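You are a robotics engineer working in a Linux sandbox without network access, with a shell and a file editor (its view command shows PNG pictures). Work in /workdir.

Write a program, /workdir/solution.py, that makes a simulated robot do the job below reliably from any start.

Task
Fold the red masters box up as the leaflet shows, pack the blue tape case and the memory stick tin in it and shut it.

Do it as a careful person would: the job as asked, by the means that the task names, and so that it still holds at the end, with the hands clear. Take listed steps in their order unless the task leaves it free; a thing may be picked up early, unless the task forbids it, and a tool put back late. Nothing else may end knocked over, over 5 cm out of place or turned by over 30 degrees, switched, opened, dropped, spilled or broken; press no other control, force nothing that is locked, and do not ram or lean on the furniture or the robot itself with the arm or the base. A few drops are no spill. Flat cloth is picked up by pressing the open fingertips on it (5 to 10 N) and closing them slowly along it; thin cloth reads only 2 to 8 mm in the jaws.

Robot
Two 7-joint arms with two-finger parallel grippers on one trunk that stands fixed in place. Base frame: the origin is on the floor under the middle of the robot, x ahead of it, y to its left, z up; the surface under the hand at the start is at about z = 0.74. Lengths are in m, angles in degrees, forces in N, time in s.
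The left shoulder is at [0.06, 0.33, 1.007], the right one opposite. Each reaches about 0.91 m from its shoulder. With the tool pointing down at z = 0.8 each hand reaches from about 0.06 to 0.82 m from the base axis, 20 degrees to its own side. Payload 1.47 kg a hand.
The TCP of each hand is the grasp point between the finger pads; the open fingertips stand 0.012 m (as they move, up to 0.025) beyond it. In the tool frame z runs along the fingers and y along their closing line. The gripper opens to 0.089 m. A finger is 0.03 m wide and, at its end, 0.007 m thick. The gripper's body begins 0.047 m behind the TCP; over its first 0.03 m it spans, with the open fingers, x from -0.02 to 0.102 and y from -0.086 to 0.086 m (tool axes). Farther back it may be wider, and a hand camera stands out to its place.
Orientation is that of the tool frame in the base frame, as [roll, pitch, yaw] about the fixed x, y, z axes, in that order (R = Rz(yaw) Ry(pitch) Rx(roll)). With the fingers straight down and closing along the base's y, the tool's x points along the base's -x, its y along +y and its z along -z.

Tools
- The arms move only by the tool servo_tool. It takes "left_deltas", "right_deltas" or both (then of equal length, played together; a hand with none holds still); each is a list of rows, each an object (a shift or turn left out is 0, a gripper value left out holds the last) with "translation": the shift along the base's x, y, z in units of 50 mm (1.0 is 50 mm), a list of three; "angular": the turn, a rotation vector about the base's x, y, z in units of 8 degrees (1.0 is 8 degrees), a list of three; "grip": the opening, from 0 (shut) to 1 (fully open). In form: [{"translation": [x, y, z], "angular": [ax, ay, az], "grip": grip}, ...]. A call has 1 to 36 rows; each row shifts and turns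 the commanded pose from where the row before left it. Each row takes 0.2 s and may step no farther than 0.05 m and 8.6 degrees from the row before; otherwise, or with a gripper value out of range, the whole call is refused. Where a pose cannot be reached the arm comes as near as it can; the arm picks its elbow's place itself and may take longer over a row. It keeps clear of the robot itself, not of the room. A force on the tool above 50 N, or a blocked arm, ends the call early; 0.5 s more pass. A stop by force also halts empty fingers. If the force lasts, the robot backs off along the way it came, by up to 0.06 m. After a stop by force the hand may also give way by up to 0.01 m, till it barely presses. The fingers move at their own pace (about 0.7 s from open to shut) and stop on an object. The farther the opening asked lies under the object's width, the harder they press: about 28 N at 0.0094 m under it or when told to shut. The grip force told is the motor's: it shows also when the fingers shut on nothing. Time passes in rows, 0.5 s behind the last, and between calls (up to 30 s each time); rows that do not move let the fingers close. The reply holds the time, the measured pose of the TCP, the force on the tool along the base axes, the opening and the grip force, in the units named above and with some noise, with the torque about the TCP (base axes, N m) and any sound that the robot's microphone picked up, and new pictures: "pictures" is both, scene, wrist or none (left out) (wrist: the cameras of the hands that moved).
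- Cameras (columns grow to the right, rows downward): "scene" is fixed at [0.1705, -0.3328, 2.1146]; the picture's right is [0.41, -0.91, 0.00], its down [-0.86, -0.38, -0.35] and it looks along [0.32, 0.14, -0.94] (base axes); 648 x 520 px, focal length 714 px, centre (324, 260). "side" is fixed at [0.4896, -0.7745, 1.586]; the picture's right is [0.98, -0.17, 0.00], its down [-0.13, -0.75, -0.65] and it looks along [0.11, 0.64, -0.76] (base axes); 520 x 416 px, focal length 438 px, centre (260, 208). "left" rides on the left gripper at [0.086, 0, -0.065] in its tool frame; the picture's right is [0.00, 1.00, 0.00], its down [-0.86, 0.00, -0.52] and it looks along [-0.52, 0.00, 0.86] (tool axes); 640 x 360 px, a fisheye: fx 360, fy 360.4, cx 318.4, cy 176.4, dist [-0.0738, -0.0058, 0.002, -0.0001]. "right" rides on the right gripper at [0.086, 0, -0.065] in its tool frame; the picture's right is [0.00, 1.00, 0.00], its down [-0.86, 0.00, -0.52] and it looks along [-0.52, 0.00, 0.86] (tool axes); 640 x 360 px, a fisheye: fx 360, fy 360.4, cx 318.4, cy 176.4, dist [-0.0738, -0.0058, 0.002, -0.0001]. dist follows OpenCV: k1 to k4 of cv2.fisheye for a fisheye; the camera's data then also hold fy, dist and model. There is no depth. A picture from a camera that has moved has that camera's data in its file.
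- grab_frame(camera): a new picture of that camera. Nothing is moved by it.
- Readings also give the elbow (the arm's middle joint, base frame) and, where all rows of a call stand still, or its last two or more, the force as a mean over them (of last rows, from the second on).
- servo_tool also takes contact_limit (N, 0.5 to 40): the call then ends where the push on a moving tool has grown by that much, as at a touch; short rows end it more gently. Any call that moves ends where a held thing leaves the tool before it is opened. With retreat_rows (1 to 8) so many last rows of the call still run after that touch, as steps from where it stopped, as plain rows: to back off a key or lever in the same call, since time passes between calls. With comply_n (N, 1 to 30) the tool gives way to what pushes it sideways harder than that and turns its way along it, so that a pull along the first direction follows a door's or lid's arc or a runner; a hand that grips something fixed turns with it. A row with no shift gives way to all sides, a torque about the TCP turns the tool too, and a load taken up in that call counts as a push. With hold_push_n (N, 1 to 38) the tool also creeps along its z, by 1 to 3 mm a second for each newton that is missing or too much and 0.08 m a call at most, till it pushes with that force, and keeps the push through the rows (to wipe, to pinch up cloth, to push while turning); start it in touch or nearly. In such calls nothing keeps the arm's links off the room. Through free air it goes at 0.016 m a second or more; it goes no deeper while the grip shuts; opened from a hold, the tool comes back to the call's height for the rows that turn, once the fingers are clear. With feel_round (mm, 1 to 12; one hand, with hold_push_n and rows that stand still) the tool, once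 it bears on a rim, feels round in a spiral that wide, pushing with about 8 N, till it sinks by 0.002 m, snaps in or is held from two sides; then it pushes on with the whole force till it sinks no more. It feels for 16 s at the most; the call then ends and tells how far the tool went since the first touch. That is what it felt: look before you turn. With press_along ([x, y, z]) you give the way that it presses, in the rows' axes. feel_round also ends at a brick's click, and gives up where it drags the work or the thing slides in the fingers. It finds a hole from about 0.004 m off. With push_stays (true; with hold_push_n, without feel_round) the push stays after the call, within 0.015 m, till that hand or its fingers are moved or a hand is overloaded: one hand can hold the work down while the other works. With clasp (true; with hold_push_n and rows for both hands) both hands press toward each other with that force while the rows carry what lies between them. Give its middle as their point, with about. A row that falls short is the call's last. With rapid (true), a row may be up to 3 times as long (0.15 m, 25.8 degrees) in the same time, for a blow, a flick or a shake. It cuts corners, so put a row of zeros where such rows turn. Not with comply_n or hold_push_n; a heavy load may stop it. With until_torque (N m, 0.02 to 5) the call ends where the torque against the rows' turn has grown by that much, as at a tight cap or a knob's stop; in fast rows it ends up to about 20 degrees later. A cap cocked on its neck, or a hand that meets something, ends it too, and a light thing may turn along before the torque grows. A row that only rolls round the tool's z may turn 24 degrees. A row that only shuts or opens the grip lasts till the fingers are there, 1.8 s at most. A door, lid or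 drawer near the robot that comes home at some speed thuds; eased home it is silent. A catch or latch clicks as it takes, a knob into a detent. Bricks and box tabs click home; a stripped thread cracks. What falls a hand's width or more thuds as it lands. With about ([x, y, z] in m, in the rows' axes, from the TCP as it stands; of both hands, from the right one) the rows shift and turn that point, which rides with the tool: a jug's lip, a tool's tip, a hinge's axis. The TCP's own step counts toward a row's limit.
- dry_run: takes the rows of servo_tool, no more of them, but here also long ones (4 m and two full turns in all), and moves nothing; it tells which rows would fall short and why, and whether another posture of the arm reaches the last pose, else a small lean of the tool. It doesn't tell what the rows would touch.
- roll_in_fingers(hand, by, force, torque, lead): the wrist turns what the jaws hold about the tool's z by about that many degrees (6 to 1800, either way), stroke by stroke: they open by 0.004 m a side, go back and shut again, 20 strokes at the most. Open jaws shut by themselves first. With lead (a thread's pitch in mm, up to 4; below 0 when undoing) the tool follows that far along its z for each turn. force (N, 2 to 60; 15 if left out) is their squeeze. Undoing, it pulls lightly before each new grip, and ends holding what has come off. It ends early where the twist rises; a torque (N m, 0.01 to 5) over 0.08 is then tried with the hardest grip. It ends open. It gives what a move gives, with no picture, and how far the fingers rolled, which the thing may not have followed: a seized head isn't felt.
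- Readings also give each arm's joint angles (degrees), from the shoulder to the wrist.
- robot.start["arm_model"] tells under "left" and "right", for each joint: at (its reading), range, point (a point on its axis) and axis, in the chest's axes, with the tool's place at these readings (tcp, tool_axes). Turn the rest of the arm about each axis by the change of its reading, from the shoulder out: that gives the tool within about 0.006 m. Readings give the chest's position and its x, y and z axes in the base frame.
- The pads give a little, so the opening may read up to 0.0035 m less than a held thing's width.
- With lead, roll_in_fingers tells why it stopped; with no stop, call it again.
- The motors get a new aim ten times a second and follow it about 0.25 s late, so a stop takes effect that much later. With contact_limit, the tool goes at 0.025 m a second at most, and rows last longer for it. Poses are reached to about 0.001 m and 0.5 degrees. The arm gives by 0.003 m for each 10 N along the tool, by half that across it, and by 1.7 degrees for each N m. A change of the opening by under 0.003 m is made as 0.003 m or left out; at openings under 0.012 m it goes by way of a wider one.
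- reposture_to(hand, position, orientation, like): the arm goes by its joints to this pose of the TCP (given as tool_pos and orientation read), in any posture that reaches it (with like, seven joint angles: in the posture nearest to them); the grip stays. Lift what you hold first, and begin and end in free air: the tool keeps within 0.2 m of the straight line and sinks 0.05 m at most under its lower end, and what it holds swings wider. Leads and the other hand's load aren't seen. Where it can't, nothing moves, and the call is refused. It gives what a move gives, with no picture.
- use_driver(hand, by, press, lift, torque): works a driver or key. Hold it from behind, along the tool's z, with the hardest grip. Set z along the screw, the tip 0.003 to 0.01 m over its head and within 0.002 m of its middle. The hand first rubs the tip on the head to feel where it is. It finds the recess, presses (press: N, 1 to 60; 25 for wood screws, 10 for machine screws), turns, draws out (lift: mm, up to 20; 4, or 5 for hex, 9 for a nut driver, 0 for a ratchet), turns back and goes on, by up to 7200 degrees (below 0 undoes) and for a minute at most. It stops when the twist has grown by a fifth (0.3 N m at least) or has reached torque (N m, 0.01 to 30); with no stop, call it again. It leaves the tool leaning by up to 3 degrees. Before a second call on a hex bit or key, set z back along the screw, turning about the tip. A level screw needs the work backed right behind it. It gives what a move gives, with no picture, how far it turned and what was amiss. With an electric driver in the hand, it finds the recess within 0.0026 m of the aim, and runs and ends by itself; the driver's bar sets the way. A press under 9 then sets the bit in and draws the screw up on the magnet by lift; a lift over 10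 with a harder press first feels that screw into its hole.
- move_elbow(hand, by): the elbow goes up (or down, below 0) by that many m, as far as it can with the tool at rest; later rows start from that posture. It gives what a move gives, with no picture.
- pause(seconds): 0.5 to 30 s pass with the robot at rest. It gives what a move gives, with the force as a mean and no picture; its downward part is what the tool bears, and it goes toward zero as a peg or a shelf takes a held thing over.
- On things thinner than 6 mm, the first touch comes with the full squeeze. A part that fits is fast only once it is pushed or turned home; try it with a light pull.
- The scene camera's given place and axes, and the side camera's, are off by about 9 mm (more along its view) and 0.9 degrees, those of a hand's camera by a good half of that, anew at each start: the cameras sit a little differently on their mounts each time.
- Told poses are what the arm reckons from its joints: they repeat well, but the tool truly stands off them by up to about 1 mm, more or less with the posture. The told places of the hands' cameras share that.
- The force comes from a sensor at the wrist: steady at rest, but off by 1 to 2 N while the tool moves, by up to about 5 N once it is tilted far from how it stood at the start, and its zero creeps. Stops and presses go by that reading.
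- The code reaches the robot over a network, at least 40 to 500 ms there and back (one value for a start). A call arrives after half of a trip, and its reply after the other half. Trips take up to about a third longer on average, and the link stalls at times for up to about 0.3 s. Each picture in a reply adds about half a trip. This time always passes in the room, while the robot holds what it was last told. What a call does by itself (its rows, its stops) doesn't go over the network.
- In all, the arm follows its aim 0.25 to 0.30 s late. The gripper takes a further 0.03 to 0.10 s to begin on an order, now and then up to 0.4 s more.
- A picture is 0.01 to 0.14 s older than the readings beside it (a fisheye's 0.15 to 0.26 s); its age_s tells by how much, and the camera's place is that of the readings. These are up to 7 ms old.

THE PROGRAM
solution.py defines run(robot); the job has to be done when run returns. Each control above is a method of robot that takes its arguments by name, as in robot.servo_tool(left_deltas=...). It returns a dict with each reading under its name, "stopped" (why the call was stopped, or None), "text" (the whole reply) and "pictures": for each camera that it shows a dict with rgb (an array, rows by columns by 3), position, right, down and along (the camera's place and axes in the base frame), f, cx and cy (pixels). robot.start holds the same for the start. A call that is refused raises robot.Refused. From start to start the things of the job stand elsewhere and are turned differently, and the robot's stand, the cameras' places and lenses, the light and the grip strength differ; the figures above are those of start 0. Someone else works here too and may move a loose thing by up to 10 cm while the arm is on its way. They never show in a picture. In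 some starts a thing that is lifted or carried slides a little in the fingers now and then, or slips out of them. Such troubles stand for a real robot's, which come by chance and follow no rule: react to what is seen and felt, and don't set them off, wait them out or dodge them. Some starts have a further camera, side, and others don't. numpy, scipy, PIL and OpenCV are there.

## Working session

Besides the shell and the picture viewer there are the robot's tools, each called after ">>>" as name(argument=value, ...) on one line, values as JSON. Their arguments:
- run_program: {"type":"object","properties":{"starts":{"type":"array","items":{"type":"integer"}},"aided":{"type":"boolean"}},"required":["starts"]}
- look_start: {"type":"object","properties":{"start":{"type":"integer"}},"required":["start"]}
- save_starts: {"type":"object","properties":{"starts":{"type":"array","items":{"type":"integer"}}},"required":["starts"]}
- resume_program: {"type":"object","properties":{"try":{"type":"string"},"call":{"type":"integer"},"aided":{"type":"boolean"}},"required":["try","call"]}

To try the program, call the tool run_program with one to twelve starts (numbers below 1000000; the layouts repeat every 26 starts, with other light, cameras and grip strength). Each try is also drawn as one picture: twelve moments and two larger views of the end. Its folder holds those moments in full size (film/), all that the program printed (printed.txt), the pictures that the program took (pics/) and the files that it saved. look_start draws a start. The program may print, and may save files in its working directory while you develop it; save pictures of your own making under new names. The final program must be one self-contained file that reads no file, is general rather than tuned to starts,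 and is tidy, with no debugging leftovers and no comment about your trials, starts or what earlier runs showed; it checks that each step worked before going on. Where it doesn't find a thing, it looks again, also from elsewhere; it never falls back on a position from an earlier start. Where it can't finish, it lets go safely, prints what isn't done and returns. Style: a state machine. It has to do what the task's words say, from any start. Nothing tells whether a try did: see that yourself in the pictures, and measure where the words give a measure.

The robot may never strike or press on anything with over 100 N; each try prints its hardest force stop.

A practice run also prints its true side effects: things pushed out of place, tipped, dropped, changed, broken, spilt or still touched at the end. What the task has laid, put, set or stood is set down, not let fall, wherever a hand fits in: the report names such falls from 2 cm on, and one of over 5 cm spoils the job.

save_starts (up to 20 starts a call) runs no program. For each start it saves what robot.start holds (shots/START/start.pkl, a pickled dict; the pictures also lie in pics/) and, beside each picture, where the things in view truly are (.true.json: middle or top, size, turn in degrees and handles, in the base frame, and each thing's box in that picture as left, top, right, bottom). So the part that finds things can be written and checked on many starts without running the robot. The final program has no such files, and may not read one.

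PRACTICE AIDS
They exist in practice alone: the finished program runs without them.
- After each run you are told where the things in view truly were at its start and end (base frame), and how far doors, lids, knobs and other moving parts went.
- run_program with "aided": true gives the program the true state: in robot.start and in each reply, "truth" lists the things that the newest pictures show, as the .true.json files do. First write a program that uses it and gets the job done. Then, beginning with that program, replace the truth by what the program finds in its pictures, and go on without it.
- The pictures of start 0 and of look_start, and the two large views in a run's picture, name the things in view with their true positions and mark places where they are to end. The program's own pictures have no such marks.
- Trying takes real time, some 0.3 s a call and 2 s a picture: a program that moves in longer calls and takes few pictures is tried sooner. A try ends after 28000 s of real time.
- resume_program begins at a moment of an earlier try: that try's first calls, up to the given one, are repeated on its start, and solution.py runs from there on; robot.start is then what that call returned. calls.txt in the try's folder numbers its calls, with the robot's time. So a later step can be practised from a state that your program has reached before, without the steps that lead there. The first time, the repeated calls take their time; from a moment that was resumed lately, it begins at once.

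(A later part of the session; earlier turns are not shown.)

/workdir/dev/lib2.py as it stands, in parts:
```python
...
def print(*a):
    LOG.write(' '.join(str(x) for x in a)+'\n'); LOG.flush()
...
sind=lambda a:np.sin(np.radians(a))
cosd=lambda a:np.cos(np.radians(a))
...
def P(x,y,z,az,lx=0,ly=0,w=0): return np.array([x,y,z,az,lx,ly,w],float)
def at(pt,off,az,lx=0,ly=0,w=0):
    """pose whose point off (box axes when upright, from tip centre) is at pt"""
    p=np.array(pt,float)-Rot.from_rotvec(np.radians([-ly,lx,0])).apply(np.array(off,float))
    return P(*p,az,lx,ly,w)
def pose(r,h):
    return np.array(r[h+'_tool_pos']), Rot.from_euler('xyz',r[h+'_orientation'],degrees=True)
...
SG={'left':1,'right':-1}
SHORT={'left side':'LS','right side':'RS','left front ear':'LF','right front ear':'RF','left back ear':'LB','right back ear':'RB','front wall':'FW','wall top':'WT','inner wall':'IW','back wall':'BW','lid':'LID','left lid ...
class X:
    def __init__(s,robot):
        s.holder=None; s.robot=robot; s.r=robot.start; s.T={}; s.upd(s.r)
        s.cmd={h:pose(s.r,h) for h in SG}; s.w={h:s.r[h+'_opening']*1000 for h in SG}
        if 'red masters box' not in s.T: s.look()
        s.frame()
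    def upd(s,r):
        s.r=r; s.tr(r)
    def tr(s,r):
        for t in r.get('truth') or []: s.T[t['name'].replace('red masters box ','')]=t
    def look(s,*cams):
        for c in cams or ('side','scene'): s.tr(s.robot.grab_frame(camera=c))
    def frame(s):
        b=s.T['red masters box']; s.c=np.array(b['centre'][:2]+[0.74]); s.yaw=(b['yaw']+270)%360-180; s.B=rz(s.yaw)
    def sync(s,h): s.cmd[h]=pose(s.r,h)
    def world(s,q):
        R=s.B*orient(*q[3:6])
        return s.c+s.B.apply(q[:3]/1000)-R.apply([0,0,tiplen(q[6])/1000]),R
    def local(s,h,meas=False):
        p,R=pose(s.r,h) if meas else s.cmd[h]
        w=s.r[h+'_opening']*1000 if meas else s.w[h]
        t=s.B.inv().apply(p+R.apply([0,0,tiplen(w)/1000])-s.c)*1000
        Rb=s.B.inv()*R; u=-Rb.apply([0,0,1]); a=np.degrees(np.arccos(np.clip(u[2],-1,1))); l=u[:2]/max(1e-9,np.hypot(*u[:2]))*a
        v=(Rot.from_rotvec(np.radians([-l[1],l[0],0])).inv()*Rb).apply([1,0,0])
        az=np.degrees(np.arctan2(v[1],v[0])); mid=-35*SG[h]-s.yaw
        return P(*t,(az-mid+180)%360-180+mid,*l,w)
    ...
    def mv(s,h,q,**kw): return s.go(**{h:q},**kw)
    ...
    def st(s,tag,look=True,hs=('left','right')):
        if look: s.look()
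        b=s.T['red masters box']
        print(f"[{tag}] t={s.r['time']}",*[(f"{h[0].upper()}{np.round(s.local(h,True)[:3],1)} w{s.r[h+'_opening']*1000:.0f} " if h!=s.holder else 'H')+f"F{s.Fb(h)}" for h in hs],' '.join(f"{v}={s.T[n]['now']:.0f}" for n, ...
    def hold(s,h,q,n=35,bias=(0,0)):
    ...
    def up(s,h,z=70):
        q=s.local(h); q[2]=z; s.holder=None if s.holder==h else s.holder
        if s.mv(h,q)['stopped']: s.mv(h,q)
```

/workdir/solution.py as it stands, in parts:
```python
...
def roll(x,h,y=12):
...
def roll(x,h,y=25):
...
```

View /workdir/v/m.png

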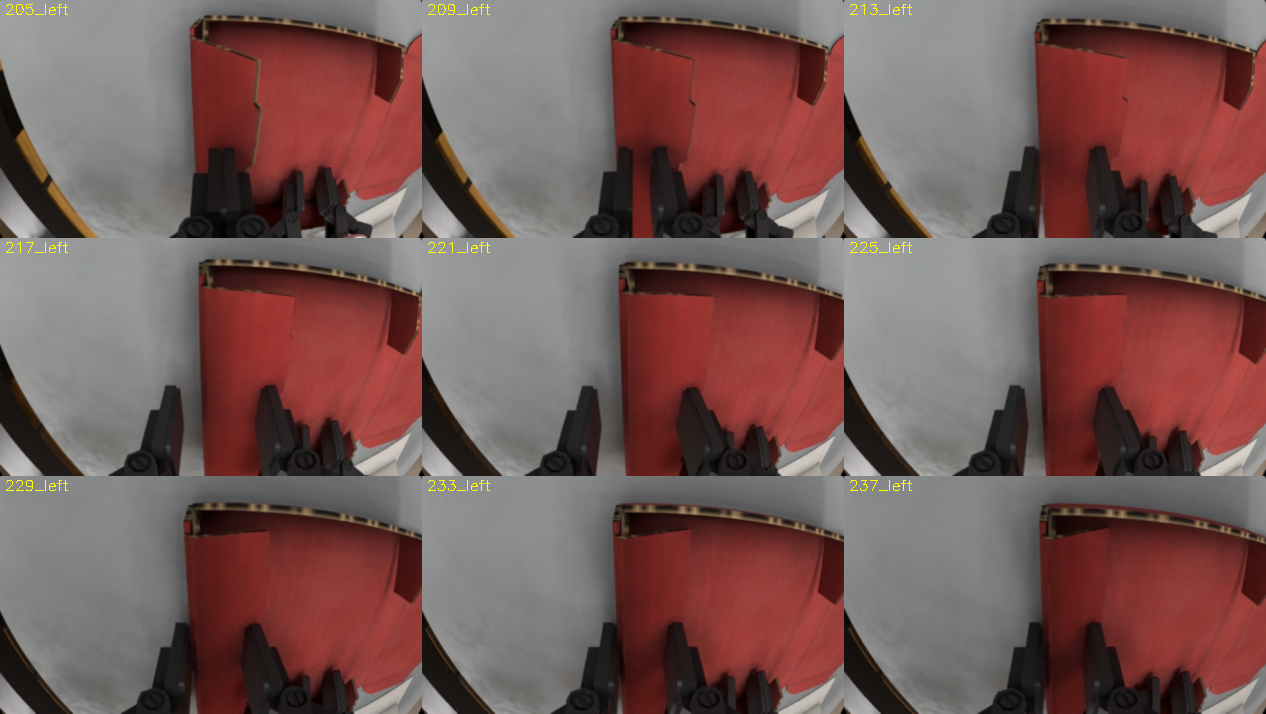

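```bash
cd /workdir
grep -n " 212\.\| 213\.\| 215\." runs/026_start25/calls.txt
cat > dev/e6.py <<'E'
def run(robot):
    x=X(robot); x.holder='right'
    x.look(); x.frame(); h='left'; y=25; g=1; az=90
    T=lambda px,z,w=0,lx=0:at([px,g*y,z],[w/2+7,0,0],az,lx,0,w)   # outer tip corner of rear finger
    U=lambda px,z,w=0,lx=0:at([px,g*y,z],[w/2,0,0],az,lx,0,w)
    x.w['left']=0
    x.mv(h,[T(-135,45),T(-105,48),T(-85,53),T(-70,55)],step=8); x.st('push')
    for px,z in ((-62,54),(-56,50),(-53,45),(-53,38),(-54,30),(-56,22),(-58,15)):
        x.mv(h,T(px,z),step=4,still=1); x.st(f'press {px} {z}')
    robot.grab_frame(camera=h)
    x.mv(h,[T(-53,46),T(-40,46,20)],step=5,still=1); x.st('out')
    for px,z,w in ((-40,40,40),(-41,33,42),(-44,26,40),(-49,20,30),(-55,17,22),(-61,16,15),(-65,16,9)):
        x.mv(h,U(px,z,w),step=4,still=2,pictures='wrist'); x.st(f'roll {px} {z}')
    q=x.local(h); q[6]=35; x.mv(h,q,still=2); x.st('open'); x.up(h,70); x.st('up')
E
cat dev/lib2.py dev/e6.py > solution.py
```

```text
163:163 212.2 s servo_tool
164:164 212.3 s grab_frame
165:165 212.7 s grab_frame
166:166 213.9 s servo_tool
167:167 215.8 s servo_tool
```

>>> resume_program(try="026_start25", call=165, aided=true)

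```text
start 25: the program ran to its end; ended at 258 s after 57 calls; force stops 0; side effects: mb box is still touched; picture: runs/027_start25/film.png
truly, at the start (base frame, m): red masters box middle [0.56, -0.007, 0.741], turned -96.0 degrees; blue tape case middle [0.416, 0.279, 0.748], turned -84.0 degrees; red masters box inside top [0.562, -0.007, 0.743], turned -96.0 degrees; memory stick tin middle [0.495, -0.238, 0.748], turned -86.0 degrees; red masters box right front ear middle [0.458, -0.108, 0.741], turned to 0.0 degrees (shut 90.0, open 0.0); red masters box right side middle [0.549, -0.117, 0.741], turned to 0.0 degrees (shut 90.0, open 0.0); red masters box right back ear middle [0.639, -0.126, 0.741], turned to 0.0 degrees (shut 90.0, open 0.0); red masters box left front ear middle [0.479, 0.112, 0.741], turned to 0.0 degrees (shut 90.0, open 0.0); red masters box front wall middle [0.469, 0.002, 0.741], turned to -0.0 degrees (shut 90.0, open 0.0); red masters box wall top middle [0.447, 0.004, 0.741], turned to 0.0 degrees (shut 90.0, open 0.0); red masters box inner wall middle [0.425, 0.006, 0.741], turned to 0.0 degrees (shut 90.0, open 0.0); red masters box left side middle [0.571, 0.103, 0.741], turned to 0.0 degrees (shut 90.0, open 0.0); red masters box back wall middle [0.65, -0.016, 0.741], turned to 0.0 degrees (shut 90.0, open 0.0); red masters box right lid wing middle [0.728, -0.125, 0.741], turned to 0.0 degrees (shut 90.0, open 0.0); red masters box left back ear middle [0.66, 0.094, 0.741], turned to 0.0 degrees (shut 90.0, open 0.0); box leaflet middle [0.776, -0.38, 0.873], turned -74.0 degrees
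truly, at the end (base frame, m): red masters box middle [0.572, -0.008, 0.741], turned -97.0 degrees; blue tape case middle [0.416, 0.279, 0.748], turned -84.0 degrees; red masters box inside top [0.574, -0.009, 0.743], turned -97.0 degrees; memory stick tin middle [0.495, -0.238, 0.748], turned -86.0 degrees; red masters box inner wall middle [0.486, 0.002, 0.798], turned to 29.7 degrees (shut 90.0, open 0.0); red masters box right back ear middle [0.632, -0.092, 0.765], turned to 86.8 degrees (shut 90.0, open 0.0); red masters box right side middle [0.561, -0.104, 0.76], turned to 74.4 degrees (shut 90.0, open 0.0); red masters box wall top middle [0.481, 0.002, 0.778], turned to 20.2 degrees (shut 90.0, open 0.0); red masters box front wall middle [0.491, 0.001, 0.758], turned to 58.9 degrees (shut 90.0, open 0.0); red masters box left front ear middle [0.512, 0.073, 0.766], turned to 87.1 degrees (shut 90.0, open 0.0); red masters box back wall middle [0.662, -0.019, 0.741], turned to 0.1 degrees (shut 90.0, open 0.0); red masters box right front ear middle [0.494, -0.074, 0.766], turned to 85.6 degrees (shut 90.0, open 0.0); red masters box left side middle [0.583, 0.088, 0.76], turned to 74.4 degrees (shut 90.0, open 0.0); red masters box left back ear middle [0.65, 0.058, 0.765], turned to 85.7 degrees (shut 90.0, open 0.0); red masters box lid middle [0.747, -0.029, 0.742], turned to -0.1 degrees (shut 90.0, open 0.0); red masters box right lid wing middle [0.738, -0.13, 0.742], turned to 0.0 degrees (shut 90.0, open 0.0)
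truly, parts that move: red masters box right front ear turns from 90 (shut) to 0 (open) degrees: 0 at the start, 0 to 148 on the way, 85.6 at the end; red masters box right side turns from 90 (shut) to 0 (open) degrees: 0 at the start, 0 to 78.6 on the way, 74.4 at the end; red masters box right back ear turns from 90 (shut) to 0 (open) degrees: 0 at the start, 0 to 86.8 on the way, 86.8 at the end; red masters box left front ear turns from 90 (shut) to 0 (open) degrees: 0 at the start, 0 to 147.3 on the way, 87.1 at the end; red masters box front wall turns from 90 (shut) to 0 (open) degrees: -0 at the start, -0.1 to 102.1 on the way, 58.9 at the end; red masters box wall top turns from 90 (shut) to 0 (open) degrees: 0 at the start, 0 to 43.7 on the way, 20.2 at the end; red masters box inner wall turns from 90 (shut) to 0 (open) degrees: 0 at the start, 0 to 88 on the way, 29.7 at the end; red masters box left side turns from 90 (shut) to 0 (open) degrees: 0 at the start, 0 to 80.2 on the way, 74.4 at the end
```

```bash
cd /workdir && ./L 220
```

```text
/workdir/runs/027_start25
[push] t=217.3 L[-77.9  25.2  55.4] w0 F[-2.1 -0.1  0.5] HF[ 0.6 -0.1 35.6] LS=80 RS=79 LF=88 RF=88 LB=86 RB=87 FW=82 WT=10 IW=36 [0. 0. 1.] -97.0 0
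[press -62 54] t=219.4 L[-70.1  24.6  54.3] w0 F[-2.3 -0.7  0.7] HF[ 0.8 -0.1 35.6] LS=80 RS=79 LF=89 RF=89 LB=86 RB=87 FW=88 WT=10 IW=38 [0. 0. 1.] -97.0 0
[press -56 50] t=221.3 L[-65.3  24.7  52.6] w0 F[-6.   0.9  6.4] HF[ 3.9  1.4 34.2] LS=80 RS=78 LF=100 RF=99 LB=86 RB=87 FW=92 WT=12 IW=40 [0. 0. 1.] -97.0 0
[press -53 45] t=224.0 L[-60.5  25.   49. ] w0 F[-4.   0.3  6.3] HF[ 0.5 -0.5 33.8] LS=78 RS=78 LF=123 RF=120 LB=86 RB=87 FW=95 WT=18 IW=54 [0. 0. 1.] -97.0 0
[press -53 38] t=225.9 L[-57.5  24.7  46.8] w0 F[-2.2  1.8 12.7] HF[ 0.7 -0.1 33.2] LS=74 RS=77 LF=131 RF=138 LB=86 RB=87 FW=98 WT=20 IW=60 [0. 0. 1.] -97.0 0
[press -54 30] t=228.0 L[-54.3  24.9  45.3] w0 F[-1.4  2.9 21.4] HF[ 0.5 -0.3 34.2] LS=73 RS=73 LF=141 RF=146 LB=86 RB=87 FW=101 WT=24 IW=60 [0. 0. 1.] -97.0 0
[press -56 22] t=230.2 L[-53.2  24.8  44.7] w0 F[-2.2  5.5 32.2] HF[ 0.8 -0.2 33.9] LS=73 RS=72 LF=144 RF=145 LB=86 RB=87 FW=102 WT=30 IW=53 [0. 0. 1.] -97.0 0
[press -58 15] t=232.1 L[-52.3  25.   43.6] w0 F[-1.3  6.2 39.8] HF[ 1.  -0.1 33.7] LS=74 RS=73 LF=147 RF=148 LB=86 RB=87 FW=102 WT=43 IW=36 [0. 0. 1.] -97.0 0
[out] t=235.5 L[-57.   24.3  47. ] w20 F[-1.1 -0.7  2.7] HF[ 0.2 -0.6 34.6] LS=73 RS=73 LF=110 RF=111 LB=86 RB=87 FW=95 WT=31 IW=45 [0. 0. 1.] -97.0 0
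[roll -40 40] t=237.6 L[-57.7  24.5  44. ] w41 F[1.3 0.1 6. ] HF[ 0.2 -0.5 34.6] LS=73 RS=73 LF=109 RF=109 LB=86 RB=87 FW=94 WT=30 IW=51 [0. 0. 1.] -97.0 0
[roll -41 33] t=240.4 L[-61.   24.5  36.2] w44 F[ 0.7 -0.2  6.8] HF[ 0.3 -0.4 34.6] LS=73 RS=73 LF=87 RF=89 LB=86 RB=87 FW=80 WT=31 IW=63 [0. 0. 1.] -97.0 0
[roll -44 26] t=243.2 L[-61.6  24.2  31.5] w42 F[ 1.3 -0.6  7.4] HF[ 0.3 -0.3 34.5] LS=74 RS=74 LF=87 RF=89 LB=86 RB=87 FW=82 WT=30 IW=66 [0. 0. 1.] -97.0 0
[roll -49 20] t=246.0 L[-63.3  24.   24.3] w32 F[-1.7 -0.4  8.7] HF[ 0.4 -0.3 34.4] LS=74 RS=74 LF=93 RF=93 LB=86 RB=87 FW=89 WT=28 IW=44 [0. 0. 1.] -97.0 0
[roll -55 17] t=248.0 L[-63.8  24.   23.8] w32 F[-1.3  0.1 10.4] HF[ 0.5 -0.3 34.3] LS=74 RS=74 LF=93 RF=93 LB=86 RB=87 FW=89 WT=28 IW=44 [0. 0. 1.] -97.0 0
[roll -61 16] t=250.0 L[-65.9  24.   23.4] w32 F[-0.   0.3 11.3] HF[ 0.5 -0.2 34.3] LS=74 RS=74 LF=89 RF=89 LB=86 RB=87 FW=86 WT=30 IW=47 [0. 0. 1.] -97.0 0
[roll -65 16] t=252.0 L[-65.9  24.   23.3] w32 F[-0.1  0.4 11.3] HF[ 0.4 -0.2 34.3] LS=74 RS=74 LF=89 RF=88 LB=86 RB=87 FW=86 WT=31 IW=47 [0. 0. 1.] -97.0 0
[open] t=256.0 L[-68.3  24.4  19.8] w38 F[-0.1  0.8  5.3] HF[ 0.4 -0.2 34.4] LS=74 RS=74 LF=88 RF=88 LB=86 RB=87 FW=85 WT=28 IW=45 [0. 0. 1.] -97.0 0
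[up] t=257.7 L[-70.3  24.9  70.1] w36 F[ 0.  -0.2 -0.3] HF[ 0.3 -0.2 34.5] LS=74 RS=74 LF=87 RF=86 LB=86 RB=87 FW=59 WT=20 IW=30 [0. 0. 1.] -97.0 0
```

```bash
cd /workdir && python3 - <<'E'
s=open('dev/lib2.py').read()
s=s.replace("""        b=s.T['red masters box']
        print(f"[{tag}]""","""        b=s.T['red masters box']
        for h in SG:
            if h!=s.holder:
                p,R=pose(s.r,h); DATA.append(dict(tag=tag,h=h,q=s.r[h+'_joint angles'],F=s.r.get(h+'_mean force',s.r[h+'_wrist_force']),M=s.r[h+'_wrist_torque'],dp=p-s.cmd[h][0],dr=(R*s.cmd[h][1].inv()).as_rotvec()))
        pickle.dump(DATA,open('data.pkl','wb'))
        print(f"[{tag}]""").replace("class X:","DATA=[]\nclass X:")
s=s.replace("if n in s.T and abs(s.T[n]['now'])>0.6)","if n in s.T and abs(s.T[n]['now']-s.last.get(n,0))>0.9 and not s.last.update({n:s.T[n]['now']}))").replace("s.holder=None; s.robot","s.last={}; s.holder=None; s.robot")
open('dev/lib2.py','w').write(s)
E
cat > dev/e5.py <<'E'
def front(x,h,y=25):
    g=SG[h]; az=90*g; w=60
    T=lambda px,z,lx=-5:at([px,g*y,z],[-w/2,0,0],az,lx,0,w)   # pad tip corner of the outer finger
    x.mv(h,[T(-160,60),T(-160,4)],still=1)
    x.mv(h,T(-160,-6),step=2,contact_limit=2)
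    z0=x.local(h,True)[2]-T(0,0)[2]; print('z0',z0)
    x.mv(h,T(-141,z0+0.3),step=4,still=2)
    x.st('pre',False)
    for px,z in ((-140,8),(-138.5,18),(-134,29),(-127,39),(-121,43),(-113,45),(-103,44),(-90,36),(-82,28)):
        x.mv(h,T(px,z),step=4); x.st('lifted')
    x.mv(h,[T(-110,36,0),T(-148,33,0),T(-148,14,0),P(-110,g*y,16,az,w=60)],step=12)
    x.st('rel')
    x.mv(h,[P(-110,g*y,16,az,w=w) for w in (45,30,15,0)],still=3)
    x.st('pinch')
    for aa in ((10,20,30),(40,50,60),(70,80,88)):
        x.mv(h,[P(-71.5-38.1*cosd(a)-6.8*sind(a)*0,g*y,1.5+38.1*sind(a)+14.5,az,w=0) for a in aa],step=5)
        x.st('up')
    x.mv(h,[P(-90,g*y,55,az,w=50)],step=10,still=2); x.st('rel')
    x.mv(h,[P(-95,g*y,95,az,w=50),P(-150,g*y,95,az,w=0)]); x.st('rel')
def run(robot):
    x=X(robot)
    x.look(); x.frame()
    x.hold('right',P(30,-45,0,-90,0,-18,w=25),bias=(-6,0)); x.st('hold'); x.frame()
    front(x,'left')
E
cat dev/lib2.py dev/e5.py > solution.py
```

```text
(no output)
```

>>> resume_program(try="025_start25", call=132, aided=true)

```text
start 25: the program ran to its end; ended at 226 s after 57 calls; force stops 0; side effects: mb box is still touched; picture: runs/028_start25/film.png
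truly, at the start (base frame, m): red masters box middle [0.56, -0.007, 0.741], turned -96.0 degrees; blue tape case middle [0.416, 0.279, 0.748], turned -84.0 degrees; red masters box inside top [0.562, -0.007, 0.743], turned -96.0 degrees; memory stick tin middle [0.495, -0.238, 0.748], turned -86.0 degrees; red masters box right front ear middle [0.458, -0.108, 0.741], turned to 0.0 degrees (shut 90.0, open 0.0); red masters box right side middle [0.549, -0.117, 0.741], turned to 0.0 degrees (shut 90.0, open 0.0); red masters box right back ear middle [0.639, -0.126, 0.741], turned to 0.0 degrees (shut 90.0, open 0.0); red masters box left front ear middle [0.479, 0.112, 0.741], turned to 0.0 degrees (shut 90.0, open 0.0); red masters box front wall middle [0.469, 0.002, 0.741], turned to -0.0 degrees (shut 90.0, open 0.0); red masters box wall top middle [0.447, 0.004, 0.741], turned to 0.0 degrees (shut 90.0, open 0.0); red masters box inner wall middle [0.425, 0.006, 0.741], turned to 0.0 degrees (shut 90.0, open 0.0); red masters box left side middle [0.571, 0.103, 0.741], turned to 0.0 degrees (shut 90.0, open 0.0); red masters box back wall middle [0.65, -0.016, 0.741], turned to 0.0 degrees (shut 90.0, open 0.0); red masters box right lid wing middle [0.728, -0.125, 0.741], turned to 0.0 degrees (shut 90.0, open 0.0); red masters box left back ear middle [0.66, 0.094, 0.741], turned to 0.0 degrees (shut 90.0, open 0.0); box leaflet middle [0.776, -0.38, 0.873], turned -74.0 degrees
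truly, at the end (base frame, m): red masters box middle [0.572, -0.009, 0.741], turned -97.0 degrees; blue tape case middle [0.416, 0.279, 0.748], turned -84.0 degrees; red masters box inside top [0.573, -0.009, 0.743], turned -97.0 degrees; memory stick tin middle [0.495, -0.238, 0.748], turned -86.0 degrees; red masters box right back ear middle [0.632, -0.09, 0.764], turned to 86.8 degrees (shut 90.0, open 0.0); red masters box right side middle [0.561, -0.103, 0.76], turned to 78.6 degrees (shut 90.0, open 0.0); red masters box back wall middle [0.662, -0.019, 0.742], turned to 0.1 degrees (shut 90.0, open 0.0); red masters box right front ear middle [0.494, -0.072, 0.765], turned to 85.5 degrees (shut 90.0, open 0.0); red masters box inner wall middle [0.438, 0.007, 0.742], turned to -0.6 degrees (shut 90.0, open 0.0); red masters box wall top middle [0.459, 0.005, 0.742], turned to 0.4 degrees (shut 90.0, open 0.0); red masters box front wall middle [0.482, 0.002, 0.742], turned to 0.7 degrees (shut 90.0, open 0.0); red masters box left back ear middle [0.65, 0.056, 0.764], turned to 85.7 degrees (shut 90.0, open 0.0); red masters box left front ear middle [0.511, 0.071, 0.764], turned to 87.0 degrees (shut 90.0, open 0.0); red masters box left side middle [0.583, 0.086, 0.76], turned to 80.2 degrees (shut 90.0, open 0.0); red masters box lid middle [0.747, -0.029, 0.742], turned to -0.1 degrees (shut 90.0, open 0.0); red masters box right lid wing middle [0.738, -0.13, 0.742], turned to 0.0 degrees (shut 90.0, open 0.0)
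truly, parts that move: red masters box right front ear turns from 90 (shut) to 0 (open) degrees: 0 at the start, 0 to 85.5 on the way, 85.5 at the end; red masters box right side turns from 90 (shut) to 0 (open) degrees: 0 at the start, 0 to 78.6 on the way, 78.6 at the end; red masters box right back ear turns from 90 (shut) to 0 (open) degrees: 0 at the start, 0 to 86.8 on the way, 86.8 at the end; red masters box left front ear turns from 90 (shut) to 0 (open) degrees: 0 at the start, 0 to 87.1 on the way, 87 at the end; red masters box front wall turns from 90 (shut) to 0 (open) degrees: -0 at the start, -0 to 7.1 on the way, 0.7 at the end; red masters box wall top turns from 90 (shut) to 0 (open) degrees: 0 at the start, 0 to 12.1 on the way, 0.4 at the end; red masters box inner wall turns from 90 (shut) to 0 (open) degrees: 0 at the start, -0.6 to 11.4 on the way, -0.6 at the end; red masters box left side turns from 90 (shut) to 0 (open) degrees: 0 at the start, 0 to 80.2 on the way, 80.2 at the end
```

```bash
cd /workdir && ./L 220; tail -4 runs/028*/calls.txt
```

```text
/workdir/runs/028_start25
[hold] t=184.3 L[-99.2 103.   69.7] w0 F[-0.1 -0.1  0.1] HF[-1.   0.4 34.6] LS=80 RS=79 LF=87 RF=86 LB=86 RB=87 [1. 1. 1.] -95.0 0
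z0 0.8981903919734608
[pre] t=190.4 L[-119.9   25.8    2.7] w63 F[-14.6   3.    4.8] HF[ 1.   0.4 33.6]  [ 3. -1.  1.] -96.0 0
[lifted] t=191.6 L[-118.3   26.4    7.4] w62 F[-11.9   2.3   0.5] HF[ 2.1  0.3 33.1] FW=1 WT=2 IW=2 [ 4. -1.  1.] -97.0 0
[lifted] t=193.6 L[-115.7   26.8   18.1] w62 F[-11.4   2.4   1.5] HF[ 2.7  0.4 32.8] FW=4 WT=7 IW=6 [ 5. -1.  1.] -97.0 0
[lifted] t=195.6 L[-110.8   26.4   29.7] w62 F[-11.    3.4   2.6] HF[ 1.6 -0.2 34.7] FW=7 WT=12 IW=11 [ 5. -2.  1.] -97.0 0
[lifted] t=197.7 L[-97.1  24.6  42.1] w60 F[-0.2 -0.3  0.2] HF[ 1.5 -0.1 34.9] FW=1 WT=0 IW=-1 [ 5. -2.  1.] -97.0 0
[lifted] t=199.5 L[-91.   24.9  45.7] w60 F[-0.1 -0.1  0.2] HF[ 1.6 -0.2 34.7]  [ 5. -2.  1.] -97.0 0
[lifted] t=201.4 L[-82.5  24.9  48. ] w60 F[-0.4 -0.  -0.1] HF[ 1.1 -0.4 35.3]  [ 5. -2.  1.] -97.0 0
[lifted] t=203.3 L[-72.8  24.7  47. ] w60 F[-0.4  0.1  0.1] HF[ 1.3 -0.2 35.3]  [ 5. -2.  1.] -97.0 0
[lifted] t=205.4 L[-60.1  25.2  39. ] w60 F[-0.2  0.1  0.2] HF[ 2.2  0.6 34.7]  [ 5. -2.  1.] -97.0 0
[lifted] t=207.3 L[-51.9  25.3  31.4] w60 F[-0.2 -0.   0.5] HF[ 2.   0.3 34.9]  [ 5. -2.  1.] -97.0 0
[rel] t=210.7 L[-109.5   25.5   16.4] w60 F[-0.2 -0.1  0.1] HF[ 2.2  0.4 34.5]  [ 5. -2.  1.] -97.0 0
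[pinch] t=214.0 L[-110.3   24.8   16.2] w0 F[-0.2 -0.2  0.1] HF[ 2.   0.3 34.9]  [ 5. -2.  1.] -97.0 0
[up] t=216.6 L[-104.    25.3   35.6] w0 F[-0.3 -0.   0.1] HF[ 1.8  0.4 35.2]  [ 5. -2.  1.] -97.0 0
[up] t=219.1 L[-90.5  25.7  49.4] w0 F[-0.2 -0.1  0. ] HF[ 1.7  0.2 35.2]  [ 5. -2.  1.] -97.0 0
[up] t=221.7 L[-72.7  25.6  54.2] w0 F[-0.2 -0.2  0.1] HF[ 1.7  0.1 35.1]  [ 5. -2.  1.] -97.0 0
[rel] t=223.8 L[-90.6  24.9  55. ] w50 F[-0.2 -0.   0.3] HF[ 1.9  0.2 34.9]  [ 5. -2.  1.] -97.0 0
[rel] t=225.7 L[-150.4   24.9   95.8] w0 F[0.  0.  0.1] HF[ 0.9 -0.4 35.4]  [ 5. -2.  1.] -97.0 0
186 224.3 s grab_frame
187 225.7 s servo_tool
188 225.9 s grab_frame
189 226.2 s grab_frame
```

```bash
cd /workdir && ls && cat dev/lib2.py
```

```text
L
M
dev
pics
runs
shots
solution.py
start0
tools_truth.py
v
import numpy as np, cv2, time, pickle
from scipy.spatial.transform import Rotation as Rot
LOG=open('log.txt','w')
def print(*a):
    LOG.write(' '.join(str(x) for x in a)+'\n'); LOG.flush()
np.set_printoptions(suppress=True,precision=2,linewidth=200)
DOWN=Rot.from_euler('xyz',[180,0,0],degrees=True)   # camera toward +x
def rz(a): return Rot.from_euler('z',a,degrees=True)
sind=lambda a:np.sin(np.radians(a))
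cosd=lambda a:np.cos(np.radians(a))
def tiplen(w): return 12+np.sqrt(55**2-(35.465-(88.9-w)/2)**2)-42.04
def orient(az,lx=0,ly=0): return Rot.from_rotvec(np.radians([-ly,lx,0]))*rz(az)*DOWN
def P(x,y,z,az,lx=0,ly=0,w=0): return np.array([x,y,z,az,lx,ly,w],float)
def at(pt,off,az,lx=0,ly=0,w=0):
    """pose whose point off (box axes when upright, from tip centre) is at pt"""
    p=np.array(pt,float)-Rot.from_rotvec(np.radians([-ly,lx,0])).apply(np.array(off,float))
    return P(*p,az,lx,ly,w)
def pose(r,h):
    return np.array(r[h+'_tool_pos']), Rot.from_euler('xyz',r[h+'_orientation'],degrees=True)
class Kin:
    def __init__(s,start,h):
        m=start['arm_model'][h]; c=np.array(start['chest position']); A=np.array(start['chest axes']).T
        s.at=np.radians(m['at']); s.lim=np.radians(m['range'])
        s.pt=np.array(m['point'])@A.T+c; s.ax=np.array(m['axis'])@A.T; s.ax/=np.linalg.norm(s.ax,axis=1)[:,None]
        s.tcp=A@np.array(m['tcp'])+c; s.R=Rot.from_matrix(A@np.array(m['tool_axes']).T).as_matrix()
    def fk(s,q):
        R=np.eye(3); t=np.zeros(3); P=[];Z=[]
        for i in range(7):
            P.append(R@s.pt[i]+t); Z.append(R@s.ax[i])
            Ri=Rot.from_rotvec(s.ax[i]*(q[i]-s.at[i])).as_matrix()
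            t=R@(s.pt[i]-Ri@s.pt[i])+t; R=R@Ri
        return R@s.tcp+t,R@s.R,np.array(P),np.array(Z)
    def ik(s,p,R,q):
        q=np.array(q,float)
        for i in range(60):
            p0,R0,Pt,Z=s.fk(q)
            e=np.r_[p-p0,0.3*(R*Rot.from_matrix(R0).inv()).as_rotvec()]
            J=np.vstack([np.cross(Z,p0-Pt).T,0.3*Z.T])
            q+=np.clip(J.T@np.linalg.solve(J@J.T+1e-4*np.eye(6),e),-.3,.3)
        return q
SG={'left':1,'right':-1}
SHORT={'left side':'LS','right side':'RS','left front ear':'LF','right front ear':'RF','left back ear':'LB','right back ear':'RB','front wall':'FW','wall top':'WT','inner wall':'IW','back wall':'BW','lid':'LID','left lid wing':'LW','right lid wing':'RW','lid flap':'FL'}
DATA=[]
class X:
    def __init__(s,robot):
        s.last={}; s.holder=None; s.robot=robot; s.r=robot.start; s.T={}; s.upd(s.r)
        s.cmd={h:pose(s.r,h) for h in SG}; s.w={h:s.r[h+'_opening']*1000 for h in SG}
        if 'red masters box' not in s.T: s.look()
        s.frame()
    def upd(s,r):
        s.r=r; s.tr(r)
    def tr(s,r):
        for t in r.get('truth') or []: s.T[t['name'].replace('red masters box ','')]=t
    def look(s,*cams):
        for c in cams or ('side','scene'): s.tr(s.robot.grab_frame(camera=c))
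    def frame(s):
        b=s.T['red masters box']; s.c=np.array(b['centre'][:2]+[0.74]); s.yaw=(b['yaw']+270)%360-180; s.B=rz(s.yaw)
    def sync(s,h): s.cmd[h]=pose(s.r,h)
    def world(s,q):
        R=s.B*orient(*q[3:6])
        return s.c+s.B.apply(q[:3]/1000)-R.apply([0,0,tiplen(q[6])/1000]),R
    def local(s,h,meas=False):
        p,R=pose(s.r,h) if meas else s.cmd[h]
        w=s.r[h+'_opening']*1000 if meas else s.w[h]
        t=s.B.inv().apply(p+R.apply([0,0,tiplen(w)/1000])-s.c)*1000
        Rb=s.B.inv()*R; u=-Rb.apply([0,0,1]); a=np.degrees(np.arccos(np.clip(u[2],-1,1))); l=u[:2]/max(1e-9,np.hypot(*u[:2]))*a
        v=(Rot.from_rotvec(np.radians([-l[1],l[0],0])).inv()*Rb).apply([1,0,0])
        az=np.degrees(np.arctan2(v[1],v[0])); mid=-35*SG[h]-s.yaw
        return P(*t,(az-mid+180)%360-180+mid,*l,w)
    def home(s,h,q):
        p,R=s.world(q); sg=SG[h]
        k=Kin(s.robot.start,h)
        q0=np.radians([35,10,0,110,0,60,sg*(q[3]+s.yaw)+35])
        like=np.degrees(k.ik(p,R,q0))
        s.upd(s.robot.reposture_to(hand=h,position=list(p),orientation=list(R.as_euler('xyz',degrees=True)),like=list(like)))
        s.sync(h)
    def go(s,left=None,right=None,step=45,astep=8,still=0,**kw):
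        W={h:(w if isinstance(w,list) else [w]) for h,w in (('left',left),('right',right)) if w is not None}
        K=max(len(w) for w in W.values())
        rows={h:[] for h in W}; cur={h:s.local(h) for h in W}
        for k in range(K):
            seg={h:(cur[h],w[min(k,len(w)-1)]) for h,w in W.items()}
            n=int(max(max(1,np.ceil((np.linalg.norm(b[:3]-a[:3])+0.45*np.linalg.norm(b[4:6]-a[4:6]))/step-1e-6),np.ceil(np.linalg.norm(b[3:6]-a[3:6])/astep-1e-6)) for a,b in seg.values()))
            for h,(a,b) in seg.items():
                for i in range(1,n+1):
                    q=a+(b-a)*i/n; p1,R1=s.world(q); p0,R0=s.cmd[h]
                    o={'translation':list((p1-p0)/0.05),'angular':list(np.degrees((R1*R0.inv()).as_rotvec())/8)}
                    if abs(q[6]-s.w[h])>1e-6: o['grip']=float(np.clip(q[6]/88.9,0,1))
                    rows[h].append(o); s.cmd[h]=(p1,R1); s.w[h]=q[6]
                cur[h]=b
        for h in rows: rows[h]+=[{'translation':[0,0,0]}]*still
        N=len(next(iter(rows.values())))
        pic=kw.pop('pictures','none')
        for i in range(0,N,36):
            r=s.robot.servo_tool(**{h+'_deltas':v[i:i+36] for h,v in rows.items()},pictures=pic if i+36>=N else 'none',**kw)
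            s.upd(r)
            for l in r['text'].split('\n'):
                if any(k in l for k in ('reach','sound','heard','clear','click')): print('   !',l[:200])
            if r['stopped']:
                if 'as was asked' not in r['stopped']: print('   STOP',r['stopped'][:200])
                break
        if r['stopped'] or 'out of reach' in r['text'] or 'hold_push_n' in kw:
            for h in rows: s.sync(h)
        return r
    def mv(s,h,q,**kw): return s.go(**{h:q},**kw)
    def Fb(s,h):
        return np.round(s.B.inv().apply(s.r.get(h+'_mean force',s.r[h+'_wrist_force'])),1)
    def st(s,tag,look=True,hs=('left','right')):
        if look: s.look()
        b=s.T['red masters box']
        for h in SG:
            if h!=s.holder:
                p,R=pose(s.r,h); DATA.append(dict(tag=tag,h=h,q=s.r[h+'_joint angles'],F=s.r.get(h+'_mean force',s.r[h+'_wrist_force']),M=s.r[h+'_wrist_torque'],dp=p-s.cmd[h][0],dr=(R*s.cmd[h][1].inv()).as_rotvec()))
        pickle.dump(DATA,open('data.pkl','wb'))
        print(f"[{tag}] t={s.r['time']}",*[(f"{h[0].upper()}{np.round(s.local(h,True)[:3],1)} w{s.r[h+'_opening']*1000:.0f} " if h!=s.holder else 'H')+f"F{s.Fb(h)}" for h in hs],' '.join(f"{v}={s.T[n]['now']:.0f}" for n,v in SHORT.items() if n in s.T and abs(s.T[n]['now']-s.last.get(n,0))>0.9 and not s.last.update({n:s.T[n]['now']})),np.round(s.B.inv().apply(np.array(b['centre'])-s.c)*1000),b['yaw'],b['tilt'])
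    def hold(s,h,q,n=35,bias=(0,0)):
        u=q.copy(); u[2]=60; d=q.copy(); d[2]=5+15*abs(sind(q[5]))
        s.mv(h,[u,d],still=1)
        rad=s.cmd[h][0][:2]-np.array([0.06,0.33*SG[h]]); rad/=np.linalg.norm(rad)
        F=-0.35*n*np.r_[rad,0]+s.B.apply([bias[0],bias[1],0])
        v=F/1.5/50/6
        z=[{'translation':[0,0,0]}]
        r=s.robot.servo_tool(**{h+'_deltas':z*3+[{'translation':list(v)}]*6+z*3},hold_push_n=n,push_stays=True,press_along=[0,0,-1])
        s.upd(r); s.sync(h); s.holder=h
        if r['stopped']: print('   STOP',r['stopped'])
    def up(s,h,z=70):
        q=s.local(h); q[2]=z; s.holder=None if s.holder==h else s.holder
        if s.mv(h,q)['stopped']: s.mv(h,q)
```

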